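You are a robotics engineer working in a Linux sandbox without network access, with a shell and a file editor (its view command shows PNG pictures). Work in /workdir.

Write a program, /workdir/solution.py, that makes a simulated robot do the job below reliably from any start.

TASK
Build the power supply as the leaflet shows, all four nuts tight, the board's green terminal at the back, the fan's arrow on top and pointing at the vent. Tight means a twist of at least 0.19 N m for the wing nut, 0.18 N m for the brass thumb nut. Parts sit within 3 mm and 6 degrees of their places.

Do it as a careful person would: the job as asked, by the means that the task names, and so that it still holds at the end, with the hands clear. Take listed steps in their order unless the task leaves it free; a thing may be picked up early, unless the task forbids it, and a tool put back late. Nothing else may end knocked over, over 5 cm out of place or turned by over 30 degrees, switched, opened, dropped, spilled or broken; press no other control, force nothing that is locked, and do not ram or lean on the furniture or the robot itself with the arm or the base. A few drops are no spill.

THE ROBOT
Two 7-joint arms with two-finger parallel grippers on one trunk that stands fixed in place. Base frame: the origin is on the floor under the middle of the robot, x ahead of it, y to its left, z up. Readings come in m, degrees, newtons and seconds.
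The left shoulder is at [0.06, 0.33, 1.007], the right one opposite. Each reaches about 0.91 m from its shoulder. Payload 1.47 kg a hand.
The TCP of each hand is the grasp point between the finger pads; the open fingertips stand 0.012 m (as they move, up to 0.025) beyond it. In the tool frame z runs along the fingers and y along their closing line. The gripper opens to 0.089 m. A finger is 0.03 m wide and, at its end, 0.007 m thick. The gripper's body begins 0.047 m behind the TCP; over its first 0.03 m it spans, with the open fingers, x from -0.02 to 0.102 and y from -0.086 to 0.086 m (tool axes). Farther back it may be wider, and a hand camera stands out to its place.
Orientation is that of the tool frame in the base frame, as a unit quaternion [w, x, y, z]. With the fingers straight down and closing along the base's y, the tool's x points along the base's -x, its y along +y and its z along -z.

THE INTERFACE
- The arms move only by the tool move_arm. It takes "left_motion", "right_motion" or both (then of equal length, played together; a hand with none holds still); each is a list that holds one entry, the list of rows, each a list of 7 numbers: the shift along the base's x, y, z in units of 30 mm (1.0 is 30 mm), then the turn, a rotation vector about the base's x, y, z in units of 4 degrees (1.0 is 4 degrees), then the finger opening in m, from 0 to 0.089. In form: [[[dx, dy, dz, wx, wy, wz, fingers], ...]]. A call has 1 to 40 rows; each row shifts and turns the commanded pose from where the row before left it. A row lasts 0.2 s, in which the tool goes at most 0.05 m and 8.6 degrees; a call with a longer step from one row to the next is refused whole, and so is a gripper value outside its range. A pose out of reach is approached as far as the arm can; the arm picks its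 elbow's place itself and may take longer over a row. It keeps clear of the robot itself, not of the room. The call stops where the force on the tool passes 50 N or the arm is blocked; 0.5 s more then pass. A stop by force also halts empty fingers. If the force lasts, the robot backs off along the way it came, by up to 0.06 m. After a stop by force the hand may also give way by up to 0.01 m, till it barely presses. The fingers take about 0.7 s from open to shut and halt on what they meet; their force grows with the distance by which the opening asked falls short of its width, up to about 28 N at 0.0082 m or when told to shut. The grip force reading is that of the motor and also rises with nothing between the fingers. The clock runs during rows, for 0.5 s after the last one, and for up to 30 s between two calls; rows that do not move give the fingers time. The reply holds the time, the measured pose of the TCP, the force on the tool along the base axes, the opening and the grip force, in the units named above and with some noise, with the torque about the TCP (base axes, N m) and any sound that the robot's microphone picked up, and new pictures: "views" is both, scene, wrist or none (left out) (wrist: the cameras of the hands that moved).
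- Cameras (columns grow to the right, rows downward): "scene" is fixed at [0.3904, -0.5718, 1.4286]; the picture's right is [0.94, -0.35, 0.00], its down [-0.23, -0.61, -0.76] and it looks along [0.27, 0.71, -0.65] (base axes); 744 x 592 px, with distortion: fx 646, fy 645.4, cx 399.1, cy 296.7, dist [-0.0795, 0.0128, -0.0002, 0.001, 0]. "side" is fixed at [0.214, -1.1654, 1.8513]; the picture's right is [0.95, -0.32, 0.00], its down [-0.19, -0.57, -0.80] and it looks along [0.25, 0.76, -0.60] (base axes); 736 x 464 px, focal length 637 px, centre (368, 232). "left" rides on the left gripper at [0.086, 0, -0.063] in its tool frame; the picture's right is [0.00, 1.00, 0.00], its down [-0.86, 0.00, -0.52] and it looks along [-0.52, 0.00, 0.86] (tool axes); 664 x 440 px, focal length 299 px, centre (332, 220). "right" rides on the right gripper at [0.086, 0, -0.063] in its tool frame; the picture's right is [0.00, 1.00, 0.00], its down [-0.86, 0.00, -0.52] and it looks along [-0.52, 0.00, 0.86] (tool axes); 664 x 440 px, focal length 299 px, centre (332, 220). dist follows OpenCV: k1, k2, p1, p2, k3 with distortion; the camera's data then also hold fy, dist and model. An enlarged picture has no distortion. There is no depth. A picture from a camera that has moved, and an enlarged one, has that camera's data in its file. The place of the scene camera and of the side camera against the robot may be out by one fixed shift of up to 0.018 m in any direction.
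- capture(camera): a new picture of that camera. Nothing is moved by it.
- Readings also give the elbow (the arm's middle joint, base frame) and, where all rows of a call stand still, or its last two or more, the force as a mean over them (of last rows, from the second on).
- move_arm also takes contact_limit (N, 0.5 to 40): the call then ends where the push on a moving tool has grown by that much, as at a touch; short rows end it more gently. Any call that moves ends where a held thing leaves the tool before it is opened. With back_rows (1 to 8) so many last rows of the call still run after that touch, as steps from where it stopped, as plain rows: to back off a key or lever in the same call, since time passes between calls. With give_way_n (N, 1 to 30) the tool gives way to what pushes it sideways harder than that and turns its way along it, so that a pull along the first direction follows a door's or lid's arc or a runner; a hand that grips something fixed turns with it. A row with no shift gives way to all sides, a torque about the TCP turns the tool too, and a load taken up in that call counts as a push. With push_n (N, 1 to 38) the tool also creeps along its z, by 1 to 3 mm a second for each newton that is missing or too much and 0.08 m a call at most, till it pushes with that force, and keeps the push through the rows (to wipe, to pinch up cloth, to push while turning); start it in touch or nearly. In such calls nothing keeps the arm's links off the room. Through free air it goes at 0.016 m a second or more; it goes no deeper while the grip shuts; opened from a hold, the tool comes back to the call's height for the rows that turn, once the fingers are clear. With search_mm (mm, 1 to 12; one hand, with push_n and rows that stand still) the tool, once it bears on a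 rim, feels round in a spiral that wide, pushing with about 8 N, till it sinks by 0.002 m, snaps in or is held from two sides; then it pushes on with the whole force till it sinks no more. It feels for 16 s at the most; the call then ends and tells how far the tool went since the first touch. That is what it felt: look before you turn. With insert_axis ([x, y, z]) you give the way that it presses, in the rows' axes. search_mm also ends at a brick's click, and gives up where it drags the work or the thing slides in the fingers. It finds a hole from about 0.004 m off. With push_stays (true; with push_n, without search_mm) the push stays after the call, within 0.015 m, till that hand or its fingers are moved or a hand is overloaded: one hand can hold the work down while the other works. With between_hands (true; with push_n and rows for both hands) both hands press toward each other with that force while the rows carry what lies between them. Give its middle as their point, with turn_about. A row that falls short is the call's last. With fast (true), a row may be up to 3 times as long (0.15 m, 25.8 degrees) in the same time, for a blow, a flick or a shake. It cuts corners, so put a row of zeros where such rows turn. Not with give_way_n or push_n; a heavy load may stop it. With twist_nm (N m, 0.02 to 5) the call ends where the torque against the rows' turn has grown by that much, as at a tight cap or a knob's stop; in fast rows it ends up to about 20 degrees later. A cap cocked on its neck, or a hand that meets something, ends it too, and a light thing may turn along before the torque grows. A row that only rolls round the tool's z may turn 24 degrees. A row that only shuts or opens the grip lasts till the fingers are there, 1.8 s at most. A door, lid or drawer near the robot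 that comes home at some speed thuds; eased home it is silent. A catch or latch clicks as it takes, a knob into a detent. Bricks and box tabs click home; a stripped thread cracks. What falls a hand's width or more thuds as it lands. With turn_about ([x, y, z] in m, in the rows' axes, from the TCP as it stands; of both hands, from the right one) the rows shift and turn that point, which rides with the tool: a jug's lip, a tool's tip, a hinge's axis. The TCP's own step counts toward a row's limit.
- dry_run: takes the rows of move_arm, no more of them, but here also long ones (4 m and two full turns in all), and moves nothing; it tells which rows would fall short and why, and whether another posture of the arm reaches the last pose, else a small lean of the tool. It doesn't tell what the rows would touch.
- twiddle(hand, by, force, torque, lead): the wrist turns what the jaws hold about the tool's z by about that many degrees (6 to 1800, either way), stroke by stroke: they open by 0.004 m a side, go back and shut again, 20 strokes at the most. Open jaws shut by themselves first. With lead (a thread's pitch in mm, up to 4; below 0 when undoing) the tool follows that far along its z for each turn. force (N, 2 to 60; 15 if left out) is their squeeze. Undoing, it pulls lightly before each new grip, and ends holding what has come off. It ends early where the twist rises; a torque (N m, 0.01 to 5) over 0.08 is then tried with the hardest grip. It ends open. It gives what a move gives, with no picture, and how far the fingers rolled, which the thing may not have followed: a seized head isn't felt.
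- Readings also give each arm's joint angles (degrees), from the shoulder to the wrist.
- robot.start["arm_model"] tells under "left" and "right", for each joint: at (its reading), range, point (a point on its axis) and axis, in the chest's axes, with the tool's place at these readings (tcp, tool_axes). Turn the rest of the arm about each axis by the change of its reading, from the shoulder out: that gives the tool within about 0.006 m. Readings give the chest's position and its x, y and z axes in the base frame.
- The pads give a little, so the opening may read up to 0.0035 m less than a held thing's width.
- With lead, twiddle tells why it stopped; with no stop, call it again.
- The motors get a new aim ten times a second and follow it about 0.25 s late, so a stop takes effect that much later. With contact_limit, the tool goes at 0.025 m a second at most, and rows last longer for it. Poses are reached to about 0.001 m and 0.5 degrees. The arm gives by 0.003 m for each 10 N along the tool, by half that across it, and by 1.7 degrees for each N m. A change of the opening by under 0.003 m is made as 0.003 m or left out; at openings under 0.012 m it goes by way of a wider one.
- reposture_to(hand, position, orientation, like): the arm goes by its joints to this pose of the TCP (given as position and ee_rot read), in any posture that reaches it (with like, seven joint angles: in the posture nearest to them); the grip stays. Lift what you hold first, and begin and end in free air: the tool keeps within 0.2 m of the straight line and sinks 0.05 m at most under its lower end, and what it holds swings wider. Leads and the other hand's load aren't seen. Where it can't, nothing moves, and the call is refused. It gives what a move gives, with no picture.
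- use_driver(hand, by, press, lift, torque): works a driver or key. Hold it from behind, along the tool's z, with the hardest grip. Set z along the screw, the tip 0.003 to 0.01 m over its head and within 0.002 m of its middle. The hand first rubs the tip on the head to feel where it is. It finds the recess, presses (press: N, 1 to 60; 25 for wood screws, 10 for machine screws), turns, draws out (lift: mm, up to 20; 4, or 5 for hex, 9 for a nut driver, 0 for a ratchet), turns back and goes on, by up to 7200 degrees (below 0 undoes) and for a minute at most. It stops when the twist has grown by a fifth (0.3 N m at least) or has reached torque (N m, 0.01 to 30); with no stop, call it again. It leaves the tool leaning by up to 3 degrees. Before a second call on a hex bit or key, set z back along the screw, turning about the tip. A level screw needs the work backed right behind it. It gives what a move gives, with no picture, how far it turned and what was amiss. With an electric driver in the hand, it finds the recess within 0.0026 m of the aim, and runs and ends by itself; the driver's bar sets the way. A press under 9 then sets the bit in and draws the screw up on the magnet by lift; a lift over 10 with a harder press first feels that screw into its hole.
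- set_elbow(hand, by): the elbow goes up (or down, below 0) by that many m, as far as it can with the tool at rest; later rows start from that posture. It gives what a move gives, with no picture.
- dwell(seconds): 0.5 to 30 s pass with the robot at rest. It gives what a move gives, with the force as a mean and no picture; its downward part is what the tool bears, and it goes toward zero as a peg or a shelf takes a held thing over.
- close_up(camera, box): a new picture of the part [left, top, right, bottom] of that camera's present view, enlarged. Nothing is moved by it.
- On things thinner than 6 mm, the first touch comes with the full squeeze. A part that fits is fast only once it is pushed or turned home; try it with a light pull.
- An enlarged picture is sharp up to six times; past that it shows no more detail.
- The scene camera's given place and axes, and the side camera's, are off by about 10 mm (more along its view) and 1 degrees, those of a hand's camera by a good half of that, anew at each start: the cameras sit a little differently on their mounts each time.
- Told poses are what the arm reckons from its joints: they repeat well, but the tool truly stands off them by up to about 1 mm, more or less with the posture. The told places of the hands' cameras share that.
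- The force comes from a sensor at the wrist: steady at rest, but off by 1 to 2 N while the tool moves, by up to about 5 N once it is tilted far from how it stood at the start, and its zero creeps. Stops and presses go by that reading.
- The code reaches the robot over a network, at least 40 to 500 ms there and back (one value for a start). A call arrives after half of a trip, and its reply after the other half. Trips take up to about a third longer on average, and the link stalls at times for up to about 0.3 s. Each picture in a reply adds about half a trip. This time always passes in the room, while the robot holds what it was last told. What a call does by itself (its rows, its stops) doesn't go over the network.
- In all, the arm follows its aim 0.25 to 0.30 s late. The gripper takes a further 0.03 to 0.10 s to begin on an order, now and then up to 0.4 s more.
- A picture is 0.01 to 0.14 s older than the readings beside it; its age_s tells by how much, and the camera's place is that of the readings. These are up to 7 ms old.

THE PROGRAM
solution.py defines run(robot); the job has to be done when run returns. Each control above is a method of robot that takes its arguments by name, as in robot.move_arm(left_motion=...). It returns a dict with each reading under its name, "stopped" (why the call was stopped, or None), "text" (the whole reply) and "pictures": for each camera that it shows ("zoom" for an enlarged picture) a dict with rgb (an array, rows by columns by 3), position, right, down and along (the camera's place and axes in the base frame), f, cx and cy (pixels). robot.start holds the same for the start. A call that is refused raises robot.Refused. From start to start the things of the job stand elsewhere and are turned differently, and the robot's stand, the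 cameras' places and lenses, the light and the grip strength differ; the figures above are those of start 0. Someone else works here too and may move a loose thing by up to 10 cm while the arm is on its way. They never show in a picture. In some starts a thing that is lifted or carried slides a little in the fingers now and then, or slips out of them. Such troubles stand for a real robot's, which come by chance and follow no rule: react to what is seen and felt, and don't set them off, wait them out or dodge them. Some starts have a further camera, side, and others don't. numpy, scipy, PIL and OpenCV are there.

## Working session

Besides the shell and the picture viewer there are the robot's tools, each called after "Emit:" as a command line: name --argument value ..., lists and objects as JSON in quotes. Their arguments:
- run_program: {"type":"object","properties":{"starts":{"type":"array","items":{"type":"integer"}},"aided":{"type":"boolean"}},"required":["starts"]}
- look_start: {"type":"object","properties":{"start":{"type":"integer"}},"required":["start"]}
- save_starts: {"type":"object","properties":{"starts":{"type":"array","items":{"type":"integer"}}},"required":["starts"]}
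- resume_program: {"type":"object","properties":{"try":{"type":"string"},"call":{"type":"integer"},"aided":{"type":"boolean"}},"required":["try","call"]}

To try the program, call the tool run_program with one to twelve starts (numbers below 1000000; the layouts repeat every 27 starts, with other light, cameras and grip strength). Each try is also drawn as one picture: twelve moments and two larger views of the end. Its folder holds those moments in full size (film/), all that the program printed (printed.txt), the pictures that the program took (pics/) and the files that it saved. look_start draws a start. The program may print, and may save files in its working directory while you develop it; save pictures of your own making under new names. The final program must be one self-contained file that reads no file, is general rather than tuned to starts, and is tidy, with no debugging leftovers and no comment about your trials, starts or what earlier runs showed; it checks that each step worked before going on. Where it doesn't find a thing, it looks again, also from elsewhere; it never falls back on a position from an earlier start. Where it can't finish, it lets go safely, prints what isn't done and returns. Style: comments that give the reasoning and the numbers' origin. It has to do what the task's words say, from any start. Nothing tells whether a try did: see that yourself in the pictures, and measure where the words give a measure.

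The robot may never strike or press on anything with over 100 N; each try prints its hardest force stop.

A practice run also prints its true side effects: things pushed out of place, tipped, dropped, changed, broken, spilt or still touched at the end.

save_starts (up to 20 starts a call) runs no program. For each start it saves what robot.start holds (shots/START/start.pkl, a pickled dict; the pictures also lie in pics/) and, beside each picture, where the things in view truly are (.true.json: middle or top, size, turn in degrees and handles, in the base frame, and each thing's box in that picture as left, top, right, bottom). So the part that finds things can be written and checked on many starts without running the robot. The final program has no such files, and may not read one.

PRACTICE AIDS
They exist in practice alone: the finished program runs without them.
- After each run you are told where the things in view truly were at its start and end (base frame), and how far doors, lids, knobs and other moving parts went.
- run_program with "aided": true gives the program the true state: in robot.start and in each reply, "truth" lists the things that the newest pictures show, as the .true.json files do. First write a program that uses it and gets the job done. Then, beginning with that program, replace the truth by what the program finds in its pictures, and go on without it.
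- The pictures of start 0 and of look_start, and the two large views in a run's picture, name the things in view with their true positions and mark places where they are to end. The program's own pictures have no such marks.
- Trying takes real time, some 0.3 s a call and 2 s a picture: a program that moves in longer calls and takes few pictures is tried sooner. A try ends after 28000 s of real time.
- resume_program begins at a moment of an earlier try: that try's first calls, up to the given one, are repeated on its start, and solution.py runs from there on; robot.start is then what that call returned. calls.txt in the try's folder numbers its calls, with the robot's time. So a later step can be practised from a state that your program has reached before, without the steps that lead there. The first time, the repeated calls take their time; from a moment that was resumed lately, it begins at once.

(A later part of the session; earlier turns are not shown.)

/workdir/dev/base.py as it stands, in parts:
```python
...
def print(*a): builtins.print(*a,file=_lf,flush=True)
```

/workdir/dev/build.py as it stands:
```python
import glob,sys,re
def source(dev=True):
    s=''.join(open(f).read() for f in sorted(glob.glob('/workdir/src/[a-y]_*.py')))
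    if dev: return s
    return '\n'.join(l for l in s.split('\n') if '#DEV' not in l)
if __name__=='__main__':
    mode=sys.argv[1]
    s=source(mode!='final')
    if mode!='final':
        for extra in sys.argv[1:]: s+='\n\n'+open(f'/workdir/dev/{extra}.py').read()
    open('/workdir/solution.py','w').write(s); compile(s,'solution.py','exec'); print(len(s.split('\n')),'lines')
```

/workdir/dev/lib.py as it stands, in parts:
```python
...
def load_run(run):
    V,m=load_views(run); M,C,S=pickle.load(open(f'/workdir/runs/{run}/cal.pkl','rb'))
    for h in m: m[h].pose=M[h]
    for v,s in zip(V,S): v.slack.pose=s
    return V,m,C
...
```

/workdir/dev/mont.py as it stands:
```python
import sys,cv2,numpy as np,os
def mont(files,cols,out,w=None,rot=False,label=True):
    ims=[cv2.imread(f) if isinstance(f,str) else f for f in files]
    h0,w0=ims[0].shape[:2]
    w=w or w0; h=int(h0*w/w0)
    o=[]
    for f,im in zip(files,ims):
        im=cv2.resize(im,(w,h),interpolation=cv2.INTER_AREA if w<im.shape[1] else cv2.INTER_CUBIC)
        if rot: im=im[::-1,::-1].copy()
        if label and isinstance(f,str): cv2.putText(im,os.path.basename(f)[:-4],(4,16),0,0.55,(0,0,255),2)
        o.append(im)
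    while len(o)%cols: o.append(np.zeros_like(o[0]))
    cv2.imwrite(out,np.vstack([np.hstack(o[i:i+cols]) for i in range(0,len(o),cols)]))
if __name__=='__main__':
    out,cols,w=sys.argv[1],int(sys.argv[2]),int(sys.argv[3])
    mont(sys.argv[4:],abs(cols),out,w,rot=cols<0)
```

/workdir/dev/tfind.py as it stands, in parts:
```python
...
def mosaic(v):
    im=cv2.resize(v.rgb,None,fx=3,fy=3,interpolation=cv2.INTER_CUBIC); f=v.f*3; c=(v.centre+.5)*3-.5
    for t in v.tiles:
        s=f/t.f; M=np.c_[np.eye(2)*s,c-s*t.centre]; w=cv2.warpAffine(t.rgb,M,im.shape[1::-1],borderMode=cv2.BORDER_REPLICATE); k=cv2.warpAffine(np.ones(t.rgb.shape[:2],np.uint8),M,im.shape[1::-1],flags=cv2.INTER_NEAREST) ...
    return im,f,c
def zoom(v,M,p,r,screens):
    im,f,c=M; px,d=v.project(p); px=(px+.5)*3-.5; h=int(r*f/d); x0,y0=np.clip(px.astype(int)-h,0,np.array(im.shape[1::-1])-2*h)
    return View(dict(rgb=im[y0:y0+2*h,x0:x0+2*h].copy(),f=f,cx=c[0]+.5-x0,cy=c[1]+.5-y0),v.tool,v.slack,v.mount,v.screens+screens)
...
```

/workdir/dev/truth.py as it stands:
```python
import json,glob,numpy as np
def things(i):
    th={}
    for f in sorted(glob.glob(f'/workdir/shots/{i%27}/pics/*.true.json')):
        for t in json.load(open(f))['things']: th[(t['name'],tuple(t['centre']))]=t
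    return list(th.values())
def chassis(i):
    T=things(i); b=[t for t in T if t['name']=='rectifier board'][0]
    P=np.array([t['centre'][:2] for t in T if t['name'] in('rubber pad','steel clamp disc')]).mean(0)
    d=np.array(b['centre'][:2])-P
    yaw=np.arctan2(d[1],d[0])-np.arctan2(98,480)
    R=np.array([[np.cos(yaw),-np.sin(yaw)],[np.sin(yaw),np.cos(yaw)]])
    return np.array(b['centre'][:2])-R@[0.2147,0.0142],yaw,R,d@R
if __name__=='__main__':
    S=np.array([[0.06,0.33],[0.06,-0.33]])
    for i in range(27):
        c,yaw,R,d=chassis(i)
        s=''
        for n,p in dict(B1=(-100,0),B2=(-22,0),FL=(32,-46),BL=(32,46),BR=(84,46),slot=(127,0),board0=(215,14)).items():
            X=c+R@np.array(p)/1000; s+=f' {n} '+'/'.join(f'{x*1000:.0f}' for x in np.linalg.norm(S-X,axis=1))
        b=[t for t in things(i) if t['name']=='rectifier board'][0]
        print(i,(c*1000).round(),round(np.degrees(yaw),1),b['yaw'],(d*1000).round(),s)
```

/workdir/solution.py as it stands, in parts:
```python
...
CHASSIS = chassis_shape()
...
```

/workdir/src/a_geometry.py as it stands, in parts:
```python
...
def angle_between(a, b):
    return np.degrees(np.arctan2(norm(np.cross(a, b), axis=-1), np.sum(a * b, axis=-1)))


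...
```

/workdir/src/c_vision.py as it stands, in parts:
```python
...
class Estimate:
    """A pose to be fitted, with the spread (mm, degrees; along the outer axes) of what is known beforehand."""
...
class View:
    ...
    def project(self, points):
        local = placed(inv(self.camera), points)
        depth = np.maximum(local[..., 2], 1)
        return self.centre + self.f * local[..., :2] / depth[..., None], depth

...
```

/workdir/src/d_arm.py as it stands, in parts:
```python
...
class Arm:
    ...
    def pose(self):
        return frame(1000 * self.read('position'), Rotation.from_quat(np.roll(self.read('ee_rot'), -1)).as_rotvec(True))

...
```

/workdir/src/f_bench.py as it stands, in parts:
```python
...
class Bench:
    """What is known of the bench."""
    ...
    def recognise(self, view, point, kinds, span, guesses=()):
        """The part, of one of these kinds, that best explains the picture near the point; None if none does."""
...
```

View /tmp/m.png

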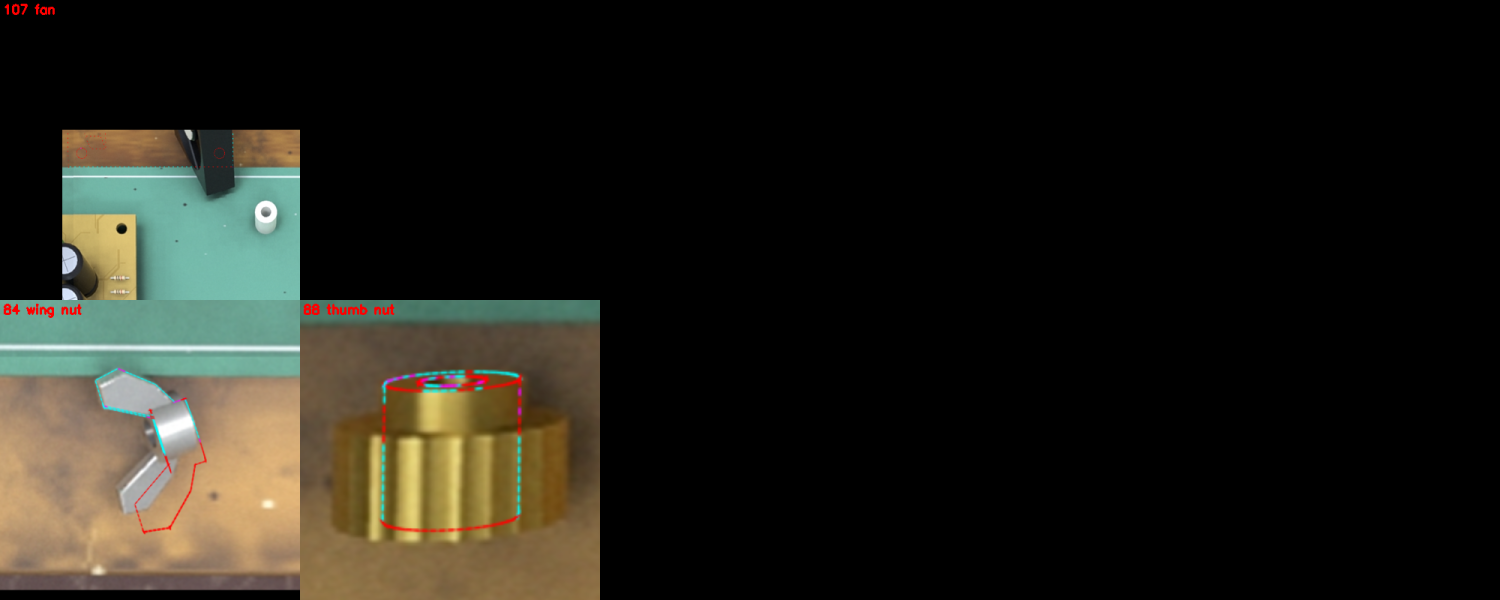

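```bash
cd /workdir; cat > /tmp/v.py <<'E'
import sys; sys.path.insert(0,'/workdir/dev')
import lib
from lib import *
from tfind import *
cases=(('012_start88',(431,198,752),THUMB_NUT),('012_start91',(434,12,751),THUMB_NUT),('012_start101',(393,-209,751),THUMB_NUT),('011_start1',(480,-181,752),THUMB_NUT),('011_start1',(472,-254,752),THUMB_NUT),('012_start84',(503,193,749),WING_NUT),('012_start101',(435,-32,749),WING_NUT),('012_start107',(487,135,751),WING_NUT))
Z_=[]
for run,p,k in cases:
    V,m,C=load_run(run); B=Bench(Estimate(C,0,0,CHASSIS)); S=[v for v in V if v.tag=='survey']; p=np.array(p,float)
    v=min(S,key=lambda v:abs(v.project(p)[0][0]-332))
    for z in ([zoom(v,mosaic(v),p,35,[])] if v.tiles else [])+[v for v in V if v.tag==('brass thumb nut' if k is THUMB_NUT else 'wing nut') and norm(v.project(p)[0]-v.size/2)<80]: Z_.append((B,z,p,k,z.rgb.astype(np.float32)))
for K,G in eval(sys.argv[1]):
    out=''
    for B,z,p,k,rgb in Z_:
        y=rgb.mean(-1,keepdims=True); z.rgb=(y+K*(rgb-y))*(np.clip(G/np.median(y),1,2) if G else 1); z.levels={}
        B.recognise(z,p+(2,-2,0),SMALL,12); T=B.last_trials; b=T[0]
        o=max([t.evidence for t in T if t.kind is not b.kind or norm(t.middle-b.middle)>2.5 or angle_between(t.pose[:3,2],b.pose[:3,2])>15]+[0])
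        out+=f' {"" if b.kind is k and norm(b.middle-p)<3.3 else "X"}{b.share:.2f}:{b.evidence:.0f}/{o:.0f}'
    print(K,G,out)
E
python /tmp/v.py "((1,0),(1.7,0),(2.5,0))" > /tmp/o1 & python /tmp/v.py "((1,110),(1.7,110),(2.5,110))"; wait; cat /tmp/o1
```

```text
1 110  X0.50:12/11 0.69:41/12 0.78:51/51 0.79:50/17 0.73:45/42 0.77:48/24 0.70:43/16 0.71:43/18 0.64:32/19 0.83:57/7 0.61:29/5 0.83:58/3 0.71:45/4 0.76:49/4
1.7 110  0.70:40/16 0.77:50/21 0.83:57/55 0.84:55/28 0.80:54/51 0.83:55/27 0.75:49/20 0.77:51/21 0.68:36/19 0.85:61/6 0.61:31/4 0.84:59/4 0.73:48/5 0.80:53/8
2.5 110  0.73:43/21 0.81:54/24 0.81:55/51 0.88:59/31 0.83:57/54 0.86:58/28 0.79:52/23 0.81:56/28 0.68:42/37 0.85:61/7 0.65:36/8 0.85:61/2 0.76:53/7 0.82:56/8
1 0  X0.48:11/10 0.58:29/1 0.78:51/51 0.64:34/6 0.73:45/42 0.76:47/22 0.70:43/16 0.68:40/16 0.64:32/19 0.83:57/7 0.55:23/4 0.80:54/1 0.71:45/4 0.75:47/4
1.7 0  0.68:38/15 0.67:39/6 0.83:57/55 0.71:41/11 0.80:54/51 0.83:54/27 0.75:49/20 0.76:49/20 0.68:36/19 0.85:61/6 0.56:25/4 0.82:56/2 0.73:48/5 0.78:52/8
2.5 0  0.73:42/20 0.75:48/15 0.81:55/51 0.76:47/22 0.83:57/54 0.86:57/27 0.79:52/23 0.80:54/27 0.68:42/37 0.85:61/7 0.59:28/5 0.83:58/8 0.76:53/7 0.81:55/8
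```

```bash
cd /workdir; ls -la . src dev runs; wc -l src/*.py; cat src/a_geometry.py
```

```text
.:
total 64
drwxr-xr-x  8 agent agent  4096 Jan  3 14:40 .
drwxr-xr-x 22 root  root   4096 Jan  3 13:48 ..
drwxr-xr-x  3 agent agent  4096 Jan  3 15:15 dev
drwxr-xr-x  2 agent agent  4096 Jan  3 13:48 pics
drwxr-xr-x 19 agent agent  4096 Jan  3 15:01 runs
drwxr-xr-x 35 agent agent  4096 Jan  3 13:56 shots
-rw-r--r--  1 agent agent 32615 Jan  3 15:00 solution.py
drwxr-xr-x  2 agent agent  4096 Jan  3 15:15 src
drwxr-xr-x  3 agent agent  4096 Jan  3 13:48 start0

dev:
total 96932
drwxr-xr-x 3 agent agent     4096 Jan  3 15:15 .
drwxr-xr-x 8 agent agent     4096 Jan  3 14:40 ..
drwxr-xr-x 2 agent agent     4096 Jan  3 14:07 __pycache__
-rw-r--r-- 1 agent agent     3081 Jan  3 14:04 ba.py
-rw-r--r-- 1 agent agent     2991 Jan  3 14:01 base.py
-rw-r--r-- 1 agent agent      507 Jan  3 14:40 build.py
-rw-r--r-- 1 agent agent 99156119 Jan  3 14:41 cal.pkl
-rw-r--r-- 1 agent agent     3287 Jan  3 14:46 cal2.pkl
-rw-r--r-- 1 agent agent     2914 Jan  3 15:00 collect.py
-rw-r--r-- 1 agent agent     1775 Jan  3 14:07 exp.py
-rw-r--r-- 1 agent agent     2748 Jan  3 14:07 kin.py
-rw-r--r-- 1 agent agent     5948 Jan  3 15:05 lib.py
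-rw-r--r-- 1 agent agent        0 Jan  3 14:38 log.txt
-rw-r--r-- 1 agent agent      792 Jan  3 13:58 mont.py
-rw-r--r-- 1 agent agent      465 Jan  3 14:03 show.py
-rw-r--r-- 1 agent agent     1072 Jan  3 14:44 t1.py
-rw-r--r-- 1 agent agent     1728 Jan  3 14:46 t2.py
-rw-r--r-- 1 agent agent     1715 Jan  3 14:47 t3.py
-rw-r--r-- 1 agent agent     1177 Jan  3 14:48 t4.py
-rw-r--r-- 1 agent agent     2918 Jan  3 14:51 t5.py
-rw-r--r-- 1 agent agent     1323 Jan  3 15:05 tcal.py
-rw-r--r-- 1 agent agent     2182 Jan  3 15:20 tfind.py
-rw-r--r-- 1 agent agent      552 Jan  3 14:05 tri.py
-rw-r--r-- 1 agent agent     1167 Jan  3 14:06 truth.py

runs:
total 76
drwxr-xr-x 19 agent agent 4096 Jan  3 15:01 .
drwxr-xr-x  8 agent agent 4096 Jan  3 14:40 ..
drwxr-xr-x  4 agent agent 4096 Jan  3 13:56 003_start0
drwxr-xr-x  4 agent agent 4096 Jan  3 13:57 004_start0
drwxr-xr-x  4 agent agent 4096 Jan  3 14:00 005_start0
drwxr-xr-x  4 agent agent 4096 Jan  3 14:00 005_start1
drwxr-xr-x  4 agent agent 4096 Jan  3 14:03 006_start0
drwxr-xr-x  4 agent agent 4096 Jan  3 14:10 007_start2
drwxr-xr-x  4 agent agent 4096 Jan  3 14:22 008_start2
drwxr-xr-x  4 agent agent 4096 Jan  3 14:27 009_start0
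drwxr-xr-x  4 agent agent 4096 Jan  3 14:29 010_start0
drwxr-xr-x  4 agent agent 4096 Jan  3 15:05 011_start0
drwxr-xr-x  4 agent agent 4096 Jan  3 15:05 011_start1
drwxr-xr-x  4 agent agent 4096 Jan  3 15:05 012_start101
drwxr-xr-x  4 agent agent 4096 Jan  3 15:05 012_start107
drwxr-xr-x  4 agent agent 4096 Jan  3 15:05 012_start84
drwxr-xr-x  4 agent agent 4096 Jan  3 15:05 012_start88
drwxr-xr-x  4 agent agent 4096 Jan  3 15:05 012_start91
drwxr-xr-x  4 agent agent 4096 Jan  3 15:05 012_start94

src:
total 64
drwxr-xr-x 2 agent agent  4096 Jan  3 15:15 .
drwxr-xr-x 8 agent agent  4096 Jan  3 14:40 ..
-rw-r--r-- 1 agent agent  5110 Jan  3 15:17 a_geometry.py
-rw-r--r-- 1 agent agent  5232 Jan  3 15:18 b_models.py
-rw-r--r-- 1 agent agent 11861 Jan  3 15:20 c_vision.py
-rw-r--r-- 1 agent agent  9742 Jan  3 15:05 d_arm.py
-rw-r--r-- 1 agent agent  5959 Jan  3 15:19 e_kinds.py
-rw-r--r-- 1 agent agent  8101 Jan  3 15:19 f_bench.py
  117 src/a_geometry.py
  109 src/b_models.py
  209 src/c_vision.py
  182 src/d_arm.py
  101 src/e_kinds.py
  141 src/f_bench.py
  859 total
import copy
import functools
import itertools
from types import SimpleNamespace

import cv2
import numpy as np
from numpy.linalg import inv, norm
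from scipy.linalg import block_diag
from scipy.spatial import ConvexHull
from scipy.spatial.transform import Rotation

# ---------------------------------------------------------------------------
# Geometry. Millimetres and degrees throughout; a pose is a 4 x 4 matrix.
# ---------------------------------------------------------------------------

X, Y, Z = np.eye(3)


def frame(shift=(0, 0, 0), turn=(0, 0, 0)):
    """The pose with this origin, turned by this rotation vector."""
    pose = np.eye(4)
    pose[:3, :3] = cv2.Rodrigues(np.radians(np.array(turn, float)))[0]
    pose[:3, 3] = shift
    return pose


def turn_of(pose):
    """The rotation vector of a pose, or of each in a stack."""
    return Rotation.from_matrix(pose[..., :3, :3]).as_rotvec(degrees=True)


def placed(pose, points):
    return np.asarray(points) @ pose[:3, :3].T + pose[:3, 3]


def turned_about(point, turn):
    """The motion that turns space about a point."""
    return frame(point, turn) @ frame(-np.asarray(point))


def angle_between(a, b):
    return np.degrees(np.arctan2(norm(np.cross(a, b), axis=-1), np.sum(a * b, axis=-1)))


def azimuth(vector):
    return np.degrees(np.arctan2(vector[..., 1], vector[..., 0]))


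def wrapped(angle, period=360):
    return (angle + period / 2) % period - period / 2


def ring(radius, z, centre=(0, 0), corners=36):
    a = np.arange(corners) * 2 * np.pi / corners
    return np.c_[centre[0] + radius * np.cos(a), centre[1] + radius * np.sin(a), np.full(corners, z)]


def lathe(profile, centre=(0, 0), corners=36):
    """Corners of a solid of revolution with this (radius, height) profile."""
    return np.vstack([ring(r, z, centre, corners) for r, z in profile])


def box(xs, ys, zs):
    return np.array(list(itertools.product(xs, ys, zs)), float)


class Shape:
    """Convex solids, black or not, and outlines (holes, prints) drawn on them, as points along their edges."""

    def __init__(self, solids=(), black=(), outlines=(), step=1.5):
        self.solids = [*solids, *black]
        self.black = np.arange(len(self.solids)) >= len(solids)
        planes, edges = [], []
        for corners, is_black in zip(self.solids, self.black):
            hull = ConvexHull(corners)
            normals = hull.equations[:, :3]
            planes.append(np.unique(hull.equations.round(4), axis=0))
            for i, k in np.ndindex(hull.neighbors.shape):
                j, triangle = hull.neighbors[i, k], corners[hull.simplices[i]]
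                if j > i and normals[i] @ normals[j] < 0.9999:
                    # Facets that only stand in for a round surface meet at under 35 degrees.
                    crease = not is_black and normals[i] @ normals[j] < np.cos(np.radians(35))
                    edges.append((triangle[k - 1], triangle[k - 2], normals[i], normals[j], crease, is_black))
        for corners, normal in outlines:
            sides = zip(corners, np.roll(corners, 1, axis=0), np.broadcast_to(normal, corners.shape))
            edges += [(a, b, facing, facing, True, False) for a, b, facing in sides]
        start, end, *traits = map(np.array, zip(*edges))
        counts = np.ceil(norm(end - start, axis=1) / step).astype(int)
        edge = np.repeat(np.arange(len(edges)), counts)
        self.strides = ((end - start) / counts[:, None])[edge]
        self.points = start[edge] + self.strides * np.concatenate([np.arange(n) + 0.5 for n in counts])[:, None]
        self.left, self.right, self.crease, self.on_black = (trait[edge] for trait in traits)
        self.planes = np.vstack(planes)
        self.first_plane = np.cumsum([0] + [len(p) for p in planes[:-1]])
        self.middle = (self.points.min(0) + self.points.max(0)) / 2
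        self.radius = norm(self.points - self.middle, axis=1).max()

    def crossings(self, points, eye, grow):
        """Where the line from each point (0) to the eye (1) enters and leaves each solid, grown by a margin."""
        normals, offsets = self.planes[:, :3], self.planes[:, 3] - grow
        here = points @ normals.T + offsets
        fall = here - (normals @ eye + offsets) + 1e-9
        crossing = here / fall
        return (np.maximum.reduceat(np.where(fall > 0, crossing, -np.inf), self.first_plane, axis=1),
                np.minimum.reduceat(np.where(fall < 0, crossing, 1), self.first_plane, axis=1))

    def contour(self, eye):
        """Indices of the points that show as an edge from there, and which of them are on a solid's outline."""
        rays = eye - self.points
        left, right = (rays * self.left).sum(1) > 0, (rays * self.right).sum(1) > 0
        index = np.flatnonzero((left != right) | (left & self.crease))
        enters, leaves = self.crossings(self.points[index], eye, -0.25)
        # Black in front of black makes no edge either.
        lost = (enters < leaves) & ((leaves > 0) | self.on_black[index, None] & self.black)
        index = index[~lost.any(axis=1)]
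        return index, (left != right)[index]
```

```bash
cd /workdir; cat src/b_models.py; cat src/c_vision.py
```

```text
# ---------------------------------------------------------------------------
# Shapes. Their sizes come from fitting them to enlarged pictures of the kit.
# ---------------------------------------------------------------------------

TABLE_Z, MAT_Z, FLOOR_Z = 740.3, 752.3, 761.0
OPEN = 89

# Chassis frame: origin in the middle of its floor, x toward the vent, y to the back.
BOLTS = [(-100, 0, 44), (-22, 0, 44)]
THREADED_STUDS = [(84, 46, 23.2), (32, -46, 23.2)]
PLAIN_STUDS = [(32, 46, 20.8), (84, -46, 20.8)]


def chassis_shape():
    walls = [box((-145, -142), (-78, 78), (0, 26)), box((142, 145), (-77, 77), (0, 63.3)),
             box((-145, 145), (-80, -77), (0, 12.6)), box((-145, 145), (77, 80), (0, 26.3))]
    for side in (-1, 1):
        # The fan's guides: a cheek and a lip, each with a lead-in at the top.
        cheek = [box((114, 143), (side * 34.9, side * inner), (z,)) for inner, z in ((31, 0), (31, 31.5), (33, 35.4))]
        lip = [box((114, inner), (side * 34.9, side * 24), (z,)) for inner, z in ((117, 0), (117, 31.5), (115, 35.4))]
        walls += [np.vstack(cheek), np.vstack(lip)]
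    studs = [lathe([(3, 0), (3, top - 1.4), (1.9, top)], (x, y), 16)
             for x, y, top in BOLTS + THREADED_STUDS + PLAIN_STUDS]
    return Shape(studs, walls, step=3)


def holes(radius, height):
    return [(ring(radius, 0, corners=20), -Z), (ring(radius, height, corners=20), Z)]


def washer_shape(radius, height, hole):
    return Shape([lathe([(radius, 0), (radius, height)], corners=24 + 12 * int(radius / 12))],
                 outlines=holes(hole, height), step=radius / 7)


def thumb_nut_shape():
    collar, head = lathe([(7.5, 0), (7.5, 4.5)], corners=24), lathe([(11.9, 4), (11.9, 14)])
    return Shape([collar, head], outlines=holes(3.3, 14))


def wing_nut_shape():
    outline = [(5.2, 1.4), (11.9, 5.2), (17.8, 12.1), (16.9, 17.8), (11, 17.8), (5.2, 7.7)]
    wings = [np.array([(x, side * y, z) for y, z in outline for x in (-1.5, 1.5)]) for side in (-1, 1)]
    return Shape([lathe([(7.05, 0), (7.05, 8.1)], corners=24), *wings], outlines=holes(3.3, 8.1), step=1)


def transformer_shape():
    shoulder = [(23.7 + 6.3 * np.sin(a), 7.9 - 7.9 * np.cos(a)) for a in np.radians([0, 30, 60, 90])]
    body = lathe(shoulder + [(r, 32.2 - z) for r, z in shoulder], corners=48)
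    tape = [(ring(30.4, z), ring(1, 0)) for z in (10.2, 22.3)]
    return Shape([body], outlines=holes(3.7, 32.2) + holes(12, 32.2) + tape, step=4)


def board_shape():
    # Of the 2 mm plate only the top face shows edges.
    plate, terminal = box((-35.1, 35.1), (-55.1, 55.1), (1.8, 2)), box((-23, -9), (30, 40), (2, 14))
    cans = [lathe([(10.8, 2), (10.8, 31.7)], (0, y), 24) for y in (-12, 12)]
    marks = [(ring(3.5, 2, (x, y), 20), Z) for x in (-26, 26) for y in (-46, 46)]
    marks += [(ring(8, 31.7, (0, y), 24), Z) for y in (-12, 12)]
    return Shape([plate, terminal], cans + [box((9, 25), (-36, -24), (2, 9))], marks, step=3)


def fan_shape():
    arrow = [(8, 0), (0.8, 8.4), (0.8, 3.2), (-7.3, 3.2), (-7.3, -3.2), (0.8, -3.2), (0.8, -8.4)]
    label = np.roll(ring(11.5, 10, (0, 30)), 1, axis=1)
    return Shape(black=[box((-10, 10), (-30, 30), (0, 60))],
                 outlines=[(np.c_[arrow, np.full(7, 60)], Z), (label, X)], step=2)


CHASSIS = chassis_shape()
MAT = box((-400, 400), (-200, 110), (MAT_Z - FLOOR_Z,))
TRAY = box((-145, 145), (-80, 80), (0,))
# The leaflet is an A3 sheet that leans back by 30 degrees; its origin is the middle of its foot.
LEAFLET = Shape([placed(frame(turn=(-30, 0, 0)), box((-210, 210), (0, 1), (0, 297)))], step=6)


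def fingertip(opening):
    """How far the tips stand beyond the TCP: they swing on 55 mm links, from 12 mm open to 25 mm shut."""
    return np.sqrt(55 ** 2 - (opening / 2 - 9) ** 2) - 30.4


@functools.cache
def fingers(opening, links=True):
    """Both fingers in the tool frame."""
    half, tip = opening / 2, fingertip(opening)

    def slab(half_width, ys, end, corner):
        return np.vstack([box((-half_width + inset, half_width - inset), ys, (end - back,))
                          for inset, back in ((corner, 0), (0.3 * corner, 0.3 * corner), (0, corner), (0, 40))])

    solids = []
    for side in (-1, 1):
        inner = side * half
        solids += [slab(14.5, (inner, inner + side * 2.3), tip - 0.85, 2.1),  # rubber pad
                   slab(15.8, (inner + side * 1.8, inner + side * 7), tip, 2.7),  # steel plate
                   box((-7.8, 7.8), (inner + side * 4, inner + side * 14), (tip - 10.8, tip - 44))]  # rib
        if links:
            knuckle = side * (60 + 0.6 * half), -47 - 0.0005 * half ** 2.83
            solids.append(np.vstack([box((-14, 14), (inner + side * 2, inner + side * 18), (tip - 40, tip - 52)),
                                     box((-14, 14), (knuckle[0] - side * 30, knuckle[0]), (knuckle[1],))]))
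    return Shape(black=solids, step=3)


HAND = Shape([np.vstack([box((-27, 27), (-53, 53), (-47,)), box((-38, 38), (-53, 53), (-150,))]),  # body
              box((27, 113), (-16, 16), (-58, -110)),  # camera on its stalk
              box((-59, -27), (-18, 18), (-82, -150)),  # connector
              lathe([(52, -150), (52, -300)], corners=12)], step=12)  # wrist


# ---------------------------------------------------------------------------
# Vision: shapes are laid over the pictures and moved until their edges agree.
# ---------------------------------------------------------------------------

# The hand camera in its tool frame, from the robot's description.
CAMERA_MOUNT = np.array([[0, -0.8562, -0.5166, 86], [1, 0, 0, 0], [0, -0.5166, 0.8562, -63], [0, 0, 0, 1]])


class Estimate:
    """A pose to be fitted, with the spread (mm, degrees; along the outer axes) of what is known beforehand."""

    def __init__(self, pose, shift, turn, shape=None):
        self.pose, self.prior, self.shape = pose.copy(), pose.copy(), shape
        self.spread = np.r_[np.broadcast_to(shift, 3), np.broadcast_to(turn, 3)]

    def stiffness(self):
        weighted = np.kron(np.eye(2), self.pose[:3, :3]) / self.spread[:, None]
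        return weighted.T @ weighted


class View:
    """A hand camera's picture. The camera stands at tool @ slack @ mount."""

    def __init__(self, picture, tool, slack, mount, screens):
        self.rgb, self.f = picture['rgb'], picture['f']
        # Pixel centres lie half a pixel inside the picture's edges.
        self.centre = np.array([picture['cx'], picture['cy']]) - 0.5
        self.size = np.array(self.rgb.shape[1::-1])
        self.tool, self.slack, self.mount, self.screens = tool, slack, mount, screens
        self.levels = {}

    @property
    def camera(self):
        return self.tool @ self.slack.pose @ self.mount.pose

    def project(self, points):
        local = placed(inv(self.camera), points)
        depth = np.maximum(local[..., 2], 1)
        return self.centre + self.f * local[..., :2] / depth[..., None], depth

    def on_level(self, pixels, z):
        """Where the rays through these pixels meet the level plane at that height."""
        camera = self.camera
        rays = (np.asarray(pixels) - self.centre) / self.f @ camera[:3, :2].T + camera[:3, 2]
        return camera[:3, 3] + rays * (z - camera[2, 3]) / rays[..., 2:]

    def inside(self, pixels, margin=3):
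        return ((pixels > margin) & (pixels < self.size - 1 - margin)).all(axis=-1)

    def blurred(self, stride):
        octave = int(np.log2(max(stride, 1)) + 0.5)
        if octave not in self.levels:
            self.levels[octave] = cv2.GaussianBlur(self.rgb.astype(np.float32), (0, 0), 0.7 * 2 ** octave)
        return self.levels[octave]

    def contour(self, shape, pose):
        """The shape's edge points that are in sight, with what is needed to compare them with the picture."""
        eye = self.camera[:3, 3]
        index, outline = shape.contour(placed(inv(pose), eye))
        world = placed(pose, shape.points[index])
        pixels, depth = self.project(world)
        keep = self.inside(pixels) & (depth > 20)
        for screen, screen_pose in self.screens:
            if screen is not shape or norm(screen_pose[:3, 3] - pose[:3, 3]) > shape.radius:
                into = inv(screen_pose)
                enters, leaves = screen.crossings(placed(into, world[keep]), placed(into, eye), 0.7)
                keep[keep] = ~(np.maximum(enters, 0) < leaves).any(axis=1)
        index, outline, world, pixels, depth = (a[keep] for a in (index, outline, world, pixels, depth))
        along = self.project(world + shape.strides[index] @ pose[:3, :3].T)[0] - pixels
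        outward = self.project(world + (shape.left + shape.right)[index] @ pose[:3, :3].T)[0] - pixels
        length = norm(along, axis=1) + 1e-9
        normals = along[:, ::-1] * (1, -1) / length[:, None]
        normals[(normals * outward).sum(1) < 0] *= -1
        # An edge between two faces of one colour may not show, so it counts less than the outline.
        return SimpleNamespace(points=shape.points[index], pixels=pixels, normals=normals, scale=depth / self.f,
                               black=shape.on_black[index], weights=length * depth / self.f * (0.5 + 0.5 * outline))

    def match(self, body, reach):
        """Pairs each edge point of the body with the likeliest edge within reach (mm) along its normal."""
        edge = self.contour(body.shape, body.pose)
        count = len(edge.points)
        if count < 5:
            return None
        edge.reach = max(reach / np.median(edge.scale), 1.5)
        stride = max(1.0, edge.reach / 6)
        half = int(np.ceil(edge.reach / stride)) + 2
        steps = np.arange(-half, half + 1) * stride
        across = edge.normals[:, None, None] * steps[:, None]
        along = (edge.normals[:, ::-1] * (1, -1))[:, None, None] * (np.arange(-1, 2) * stride)[:, None, None]
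        grid = (edge.pixels[:, None, None] + across + along).astype(np.float32).reshape(count, -1, 2)
        patch = cv2.remap(self.blurred(stride), grid, None, cv2.INTER_LINEAR, borderMode=cv2.BORDER_REPLICATE)
        patch = patch.reshape(count, 3, -1, 3)
        change = (patch[:, :, 2:] - patch[:, :, :-2]).mean(1)
        rise = norm(change, axis=-1) * ((change.sum(-1) > 0) | ~edge.black[:, None])
        drift = norm(patch[:, 2, 2:-2] - patch[:, 0, 2:-2], axis=-1)
        before, peak, after = rise[:, :-2], rise[:, 1:-1], rise[:, 2:]
        # Grain gives steps of a few grey levels; a true edge is stronger and runs along the model's.
        clarity = np.clip((peak - 1.5 * drift - 4) / 12, 0, 1) * (peak >= before) * (peak >= after)
        merit = clarity * peak ** 0.4 * np.exp(-(steps[2:-2] / edge.reach) ** 2)
        best = np.arange(count), merit.argmax(axis=1)
        between = (before - after)[best] / np.minimum(2 * (before + after - 2 * peak)[best], -1e-3)
        edge.offsets = steps[2:-2][best[1]] + np.clip(between, -0.5, 0.5) * stride
        edge.found = edge.pixels + edge.normals * edge.offsets[:, None]
        edge.clarity = clarity[best]
        return edge


def fit(unknowns, sightings, reaches=(3, 1.5, 0.8, 0.4)):
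    """Moves the unknown estimates till the edges of each (body, view) agree: robust Gauss-Newton."""
    for reach in reaches:
        matches = [(body, view, match) for body, view in sightings if (match := view.match(body, reach))]
        for _ in range(3):
            stiffness = block_diag(*(e.stiffness() for e in unknowns))
            strays = [inv(e.pose) @ e.prior for e in unknowns]
            pull = stiffness @ np.concatenate([np.r_[s[:3, 3], turn_of(s)] for s in strays])
            for body, view, match in matches:
                world = placed(body.pose, match.points)
                pixels, depth = view.project(world)
                normals = match.normals
                misses = ((match.found - pixels) * normals).sum(1)
                # The direction in space, per pixel, in which each point must move to cross its edge.
                slopes = np.c_[normals, -((pixels - view.centre) * normals).sum(1) / view.f]
                slopes = slopes @ view.camera[:3, :3].T * (view.f / depth)[:, None]
                frames = {body: (body.pose, 1), view.mount: (view.camera, -1),
                          view.slack: (view.tool @ view.slack.pose, -1)}
                jacobian = np.zeros((len(world), len(unknowns), 6))
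                for i, unknown in enumerate(unknowns):
                    if unknown in frames:
                        pose, sign = frames[unknown]
                        twists = np.radians(np.cross(world - pose[:3, 3], slopes))
                        jacobian[:, i] = sign * np.c_[slopes @ pose[:3, :3], twists @ pose[:3, :3]]
                jacobian = jacobian.reshape(len(world), -1)
                # Edges are good to 0.4 px and the model to 0.15 mm; errors stay alike over some 5 mm of edge.
                variance = 0.4 ** 2 + (0.15 / match.scale) ** 2
                weights = match.clarity * match.weights / 5 / variance
                weights = weights / (1 + (3 * misses / match.reach) ** 2)
                stiffness += jacobian.T @ (jacobian * weights[:, None])
                pull += jacobian.T @ (misses * weights)
            for unknown, step in zip(unknowns, np.linalg.solve(stiffness, pull).reshape(-1, 6)):
                unknown.pose = unknown.pose @ frame(step[:3], step[3:])


def agreement(body, views):
    """The share of the body's edges in sight that the pictures confirm, and the length in sight (mm)."""
    confirmed = total = 0.0
    for view in views:
        if match := view.match(body, 0.6):
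            near = np.exp(-(match.offsets / match.reach) ** 2)
            confirmed += match.weights @ (match.clarity * near)
            total += match.weights.sum()
    return confirmed / (total + 1e-6), total


def slide(shape, poses, view, span):
    """Slides each pose level by up to span, to where the picture's edges run most like its own; best first."""
    middle = placed(poses[0], shape.middle)
    pixel, depth = view.project(middle)
    # Coarse cells forgive the few degrees between one trial pose and the next.
    cell = max(1.0, min(shape.radius / 12, 4) * view.f / depth)
    scope, body = (int(1.3 * size * view.f / depth / cell) + 2 for size in (span, shape.radius))
    half = scope + body
    warp = np.c_[np.eye(2) * cell, pixel - half * cell]
    small = cv2.warpAffine(view.blurred(cell), warp, (2 * half + 1,) * 2, borderMode=cv2.BORDER_REPLICATE,
                           flags=cv2.INTER_LINEAR | cv2.WARP_INVERSE_MAP)
    # Squaring a gradient drops its sign, so that the three colours can be summed.
    field = (((cv2.Sobel(small, -1, 1, 0) + 1j * cv2.Sobel(small, -1, 0, 1)) / 4) ** 2).sum(-1)
    strength = np.sqrt(abs(field))
    # An edge counts where it is clear, and little beside a stronger one.
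    strength = np.clip((strength - 4) / 14, 0, 1) * (strength / cv2.dilate(strength + 1e-6, np.ones((3, 3))))
    directions = np.arange(12)[:, None, None] * np.pi / 6
    responses = strength * np.maximum(np.cos(np.angle(field) - directions), 0) ** 2
    windows = np.lib.stride_tricks.sliding_window_view(np.float32(responses), (2 * scope + 1,) * 2, axis=(1, 2))
    beyond = norm(np.mgrid[-scope:scope + 1, -scope:scope + 1], axis=0) > scope
    results = []
    for pose in poses:
        edge = view.contour(shape, pose)
        if len(edge.points) < 10:
            continue
        own = placed(pose, shape.middle)
        cells = np.clip(np.round((edge.pixels - view.project(own)[0]) / cell).astype(int) + body, 0, 2 * body)
        direction = np.round(azimuth(edge.normals) / 15).astype(int) % 12
        score = np.tensordot(np.float32(edge.weights), windows[direction, cells[:, 1], cells[:, 0]] - 0.2, 1)
        _, best, _, where = cv2.minMaxLoc(score - 1e4 * beyond)
        moved = view.on_level(pixel + (np.array(where) - scope) * cell, own[2])
        results.append((best, frame(moved - own) @ pose))
    return sorted(results, key=lambda result: -result[0])


def calibrate(views, chassis=None):
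    """Fits a camera's mount to the open fingers, which ride with it, and to the chassis, which stays."""
    mount, own = views[0].mount, [copy.copy(view) for view in views]
    hand = Estimate(np.eye(4), 0, 0, fingers(OPEN, links=False))
    for view in own:
        view.tool, view.slack, view.screens = np.eye(4), Estimate(np.eye(4), 0, 0), []
    sightings = [(hand, view) for view in own]
    if chassis is None:
        # The mount can be further off than an edge can be followed, so start from all round.
        trials = []
        for shift in itertools.product((-12, -4, 4, 12), (-12, -4, 4, 12), (-20, -10, 0, 10, 20)):
            mount.pose = CAMERA_MOUNT @ frame(shift)
            fit([mount], sightings, (5, 2.5, 1))
            trials.append((agreement(hand, own)[0], mount.pose))
        mount.pose = max(trials, key=lambda trial: trial[0])[1]
    else:
        sightings += [(chassis, view) for view in views]
        fit([mount, chassis, *{view.slack: 0 for view in views}], sightings, (4, 2, 1, 0.5))
    return agreement(hand, own)[0]
```

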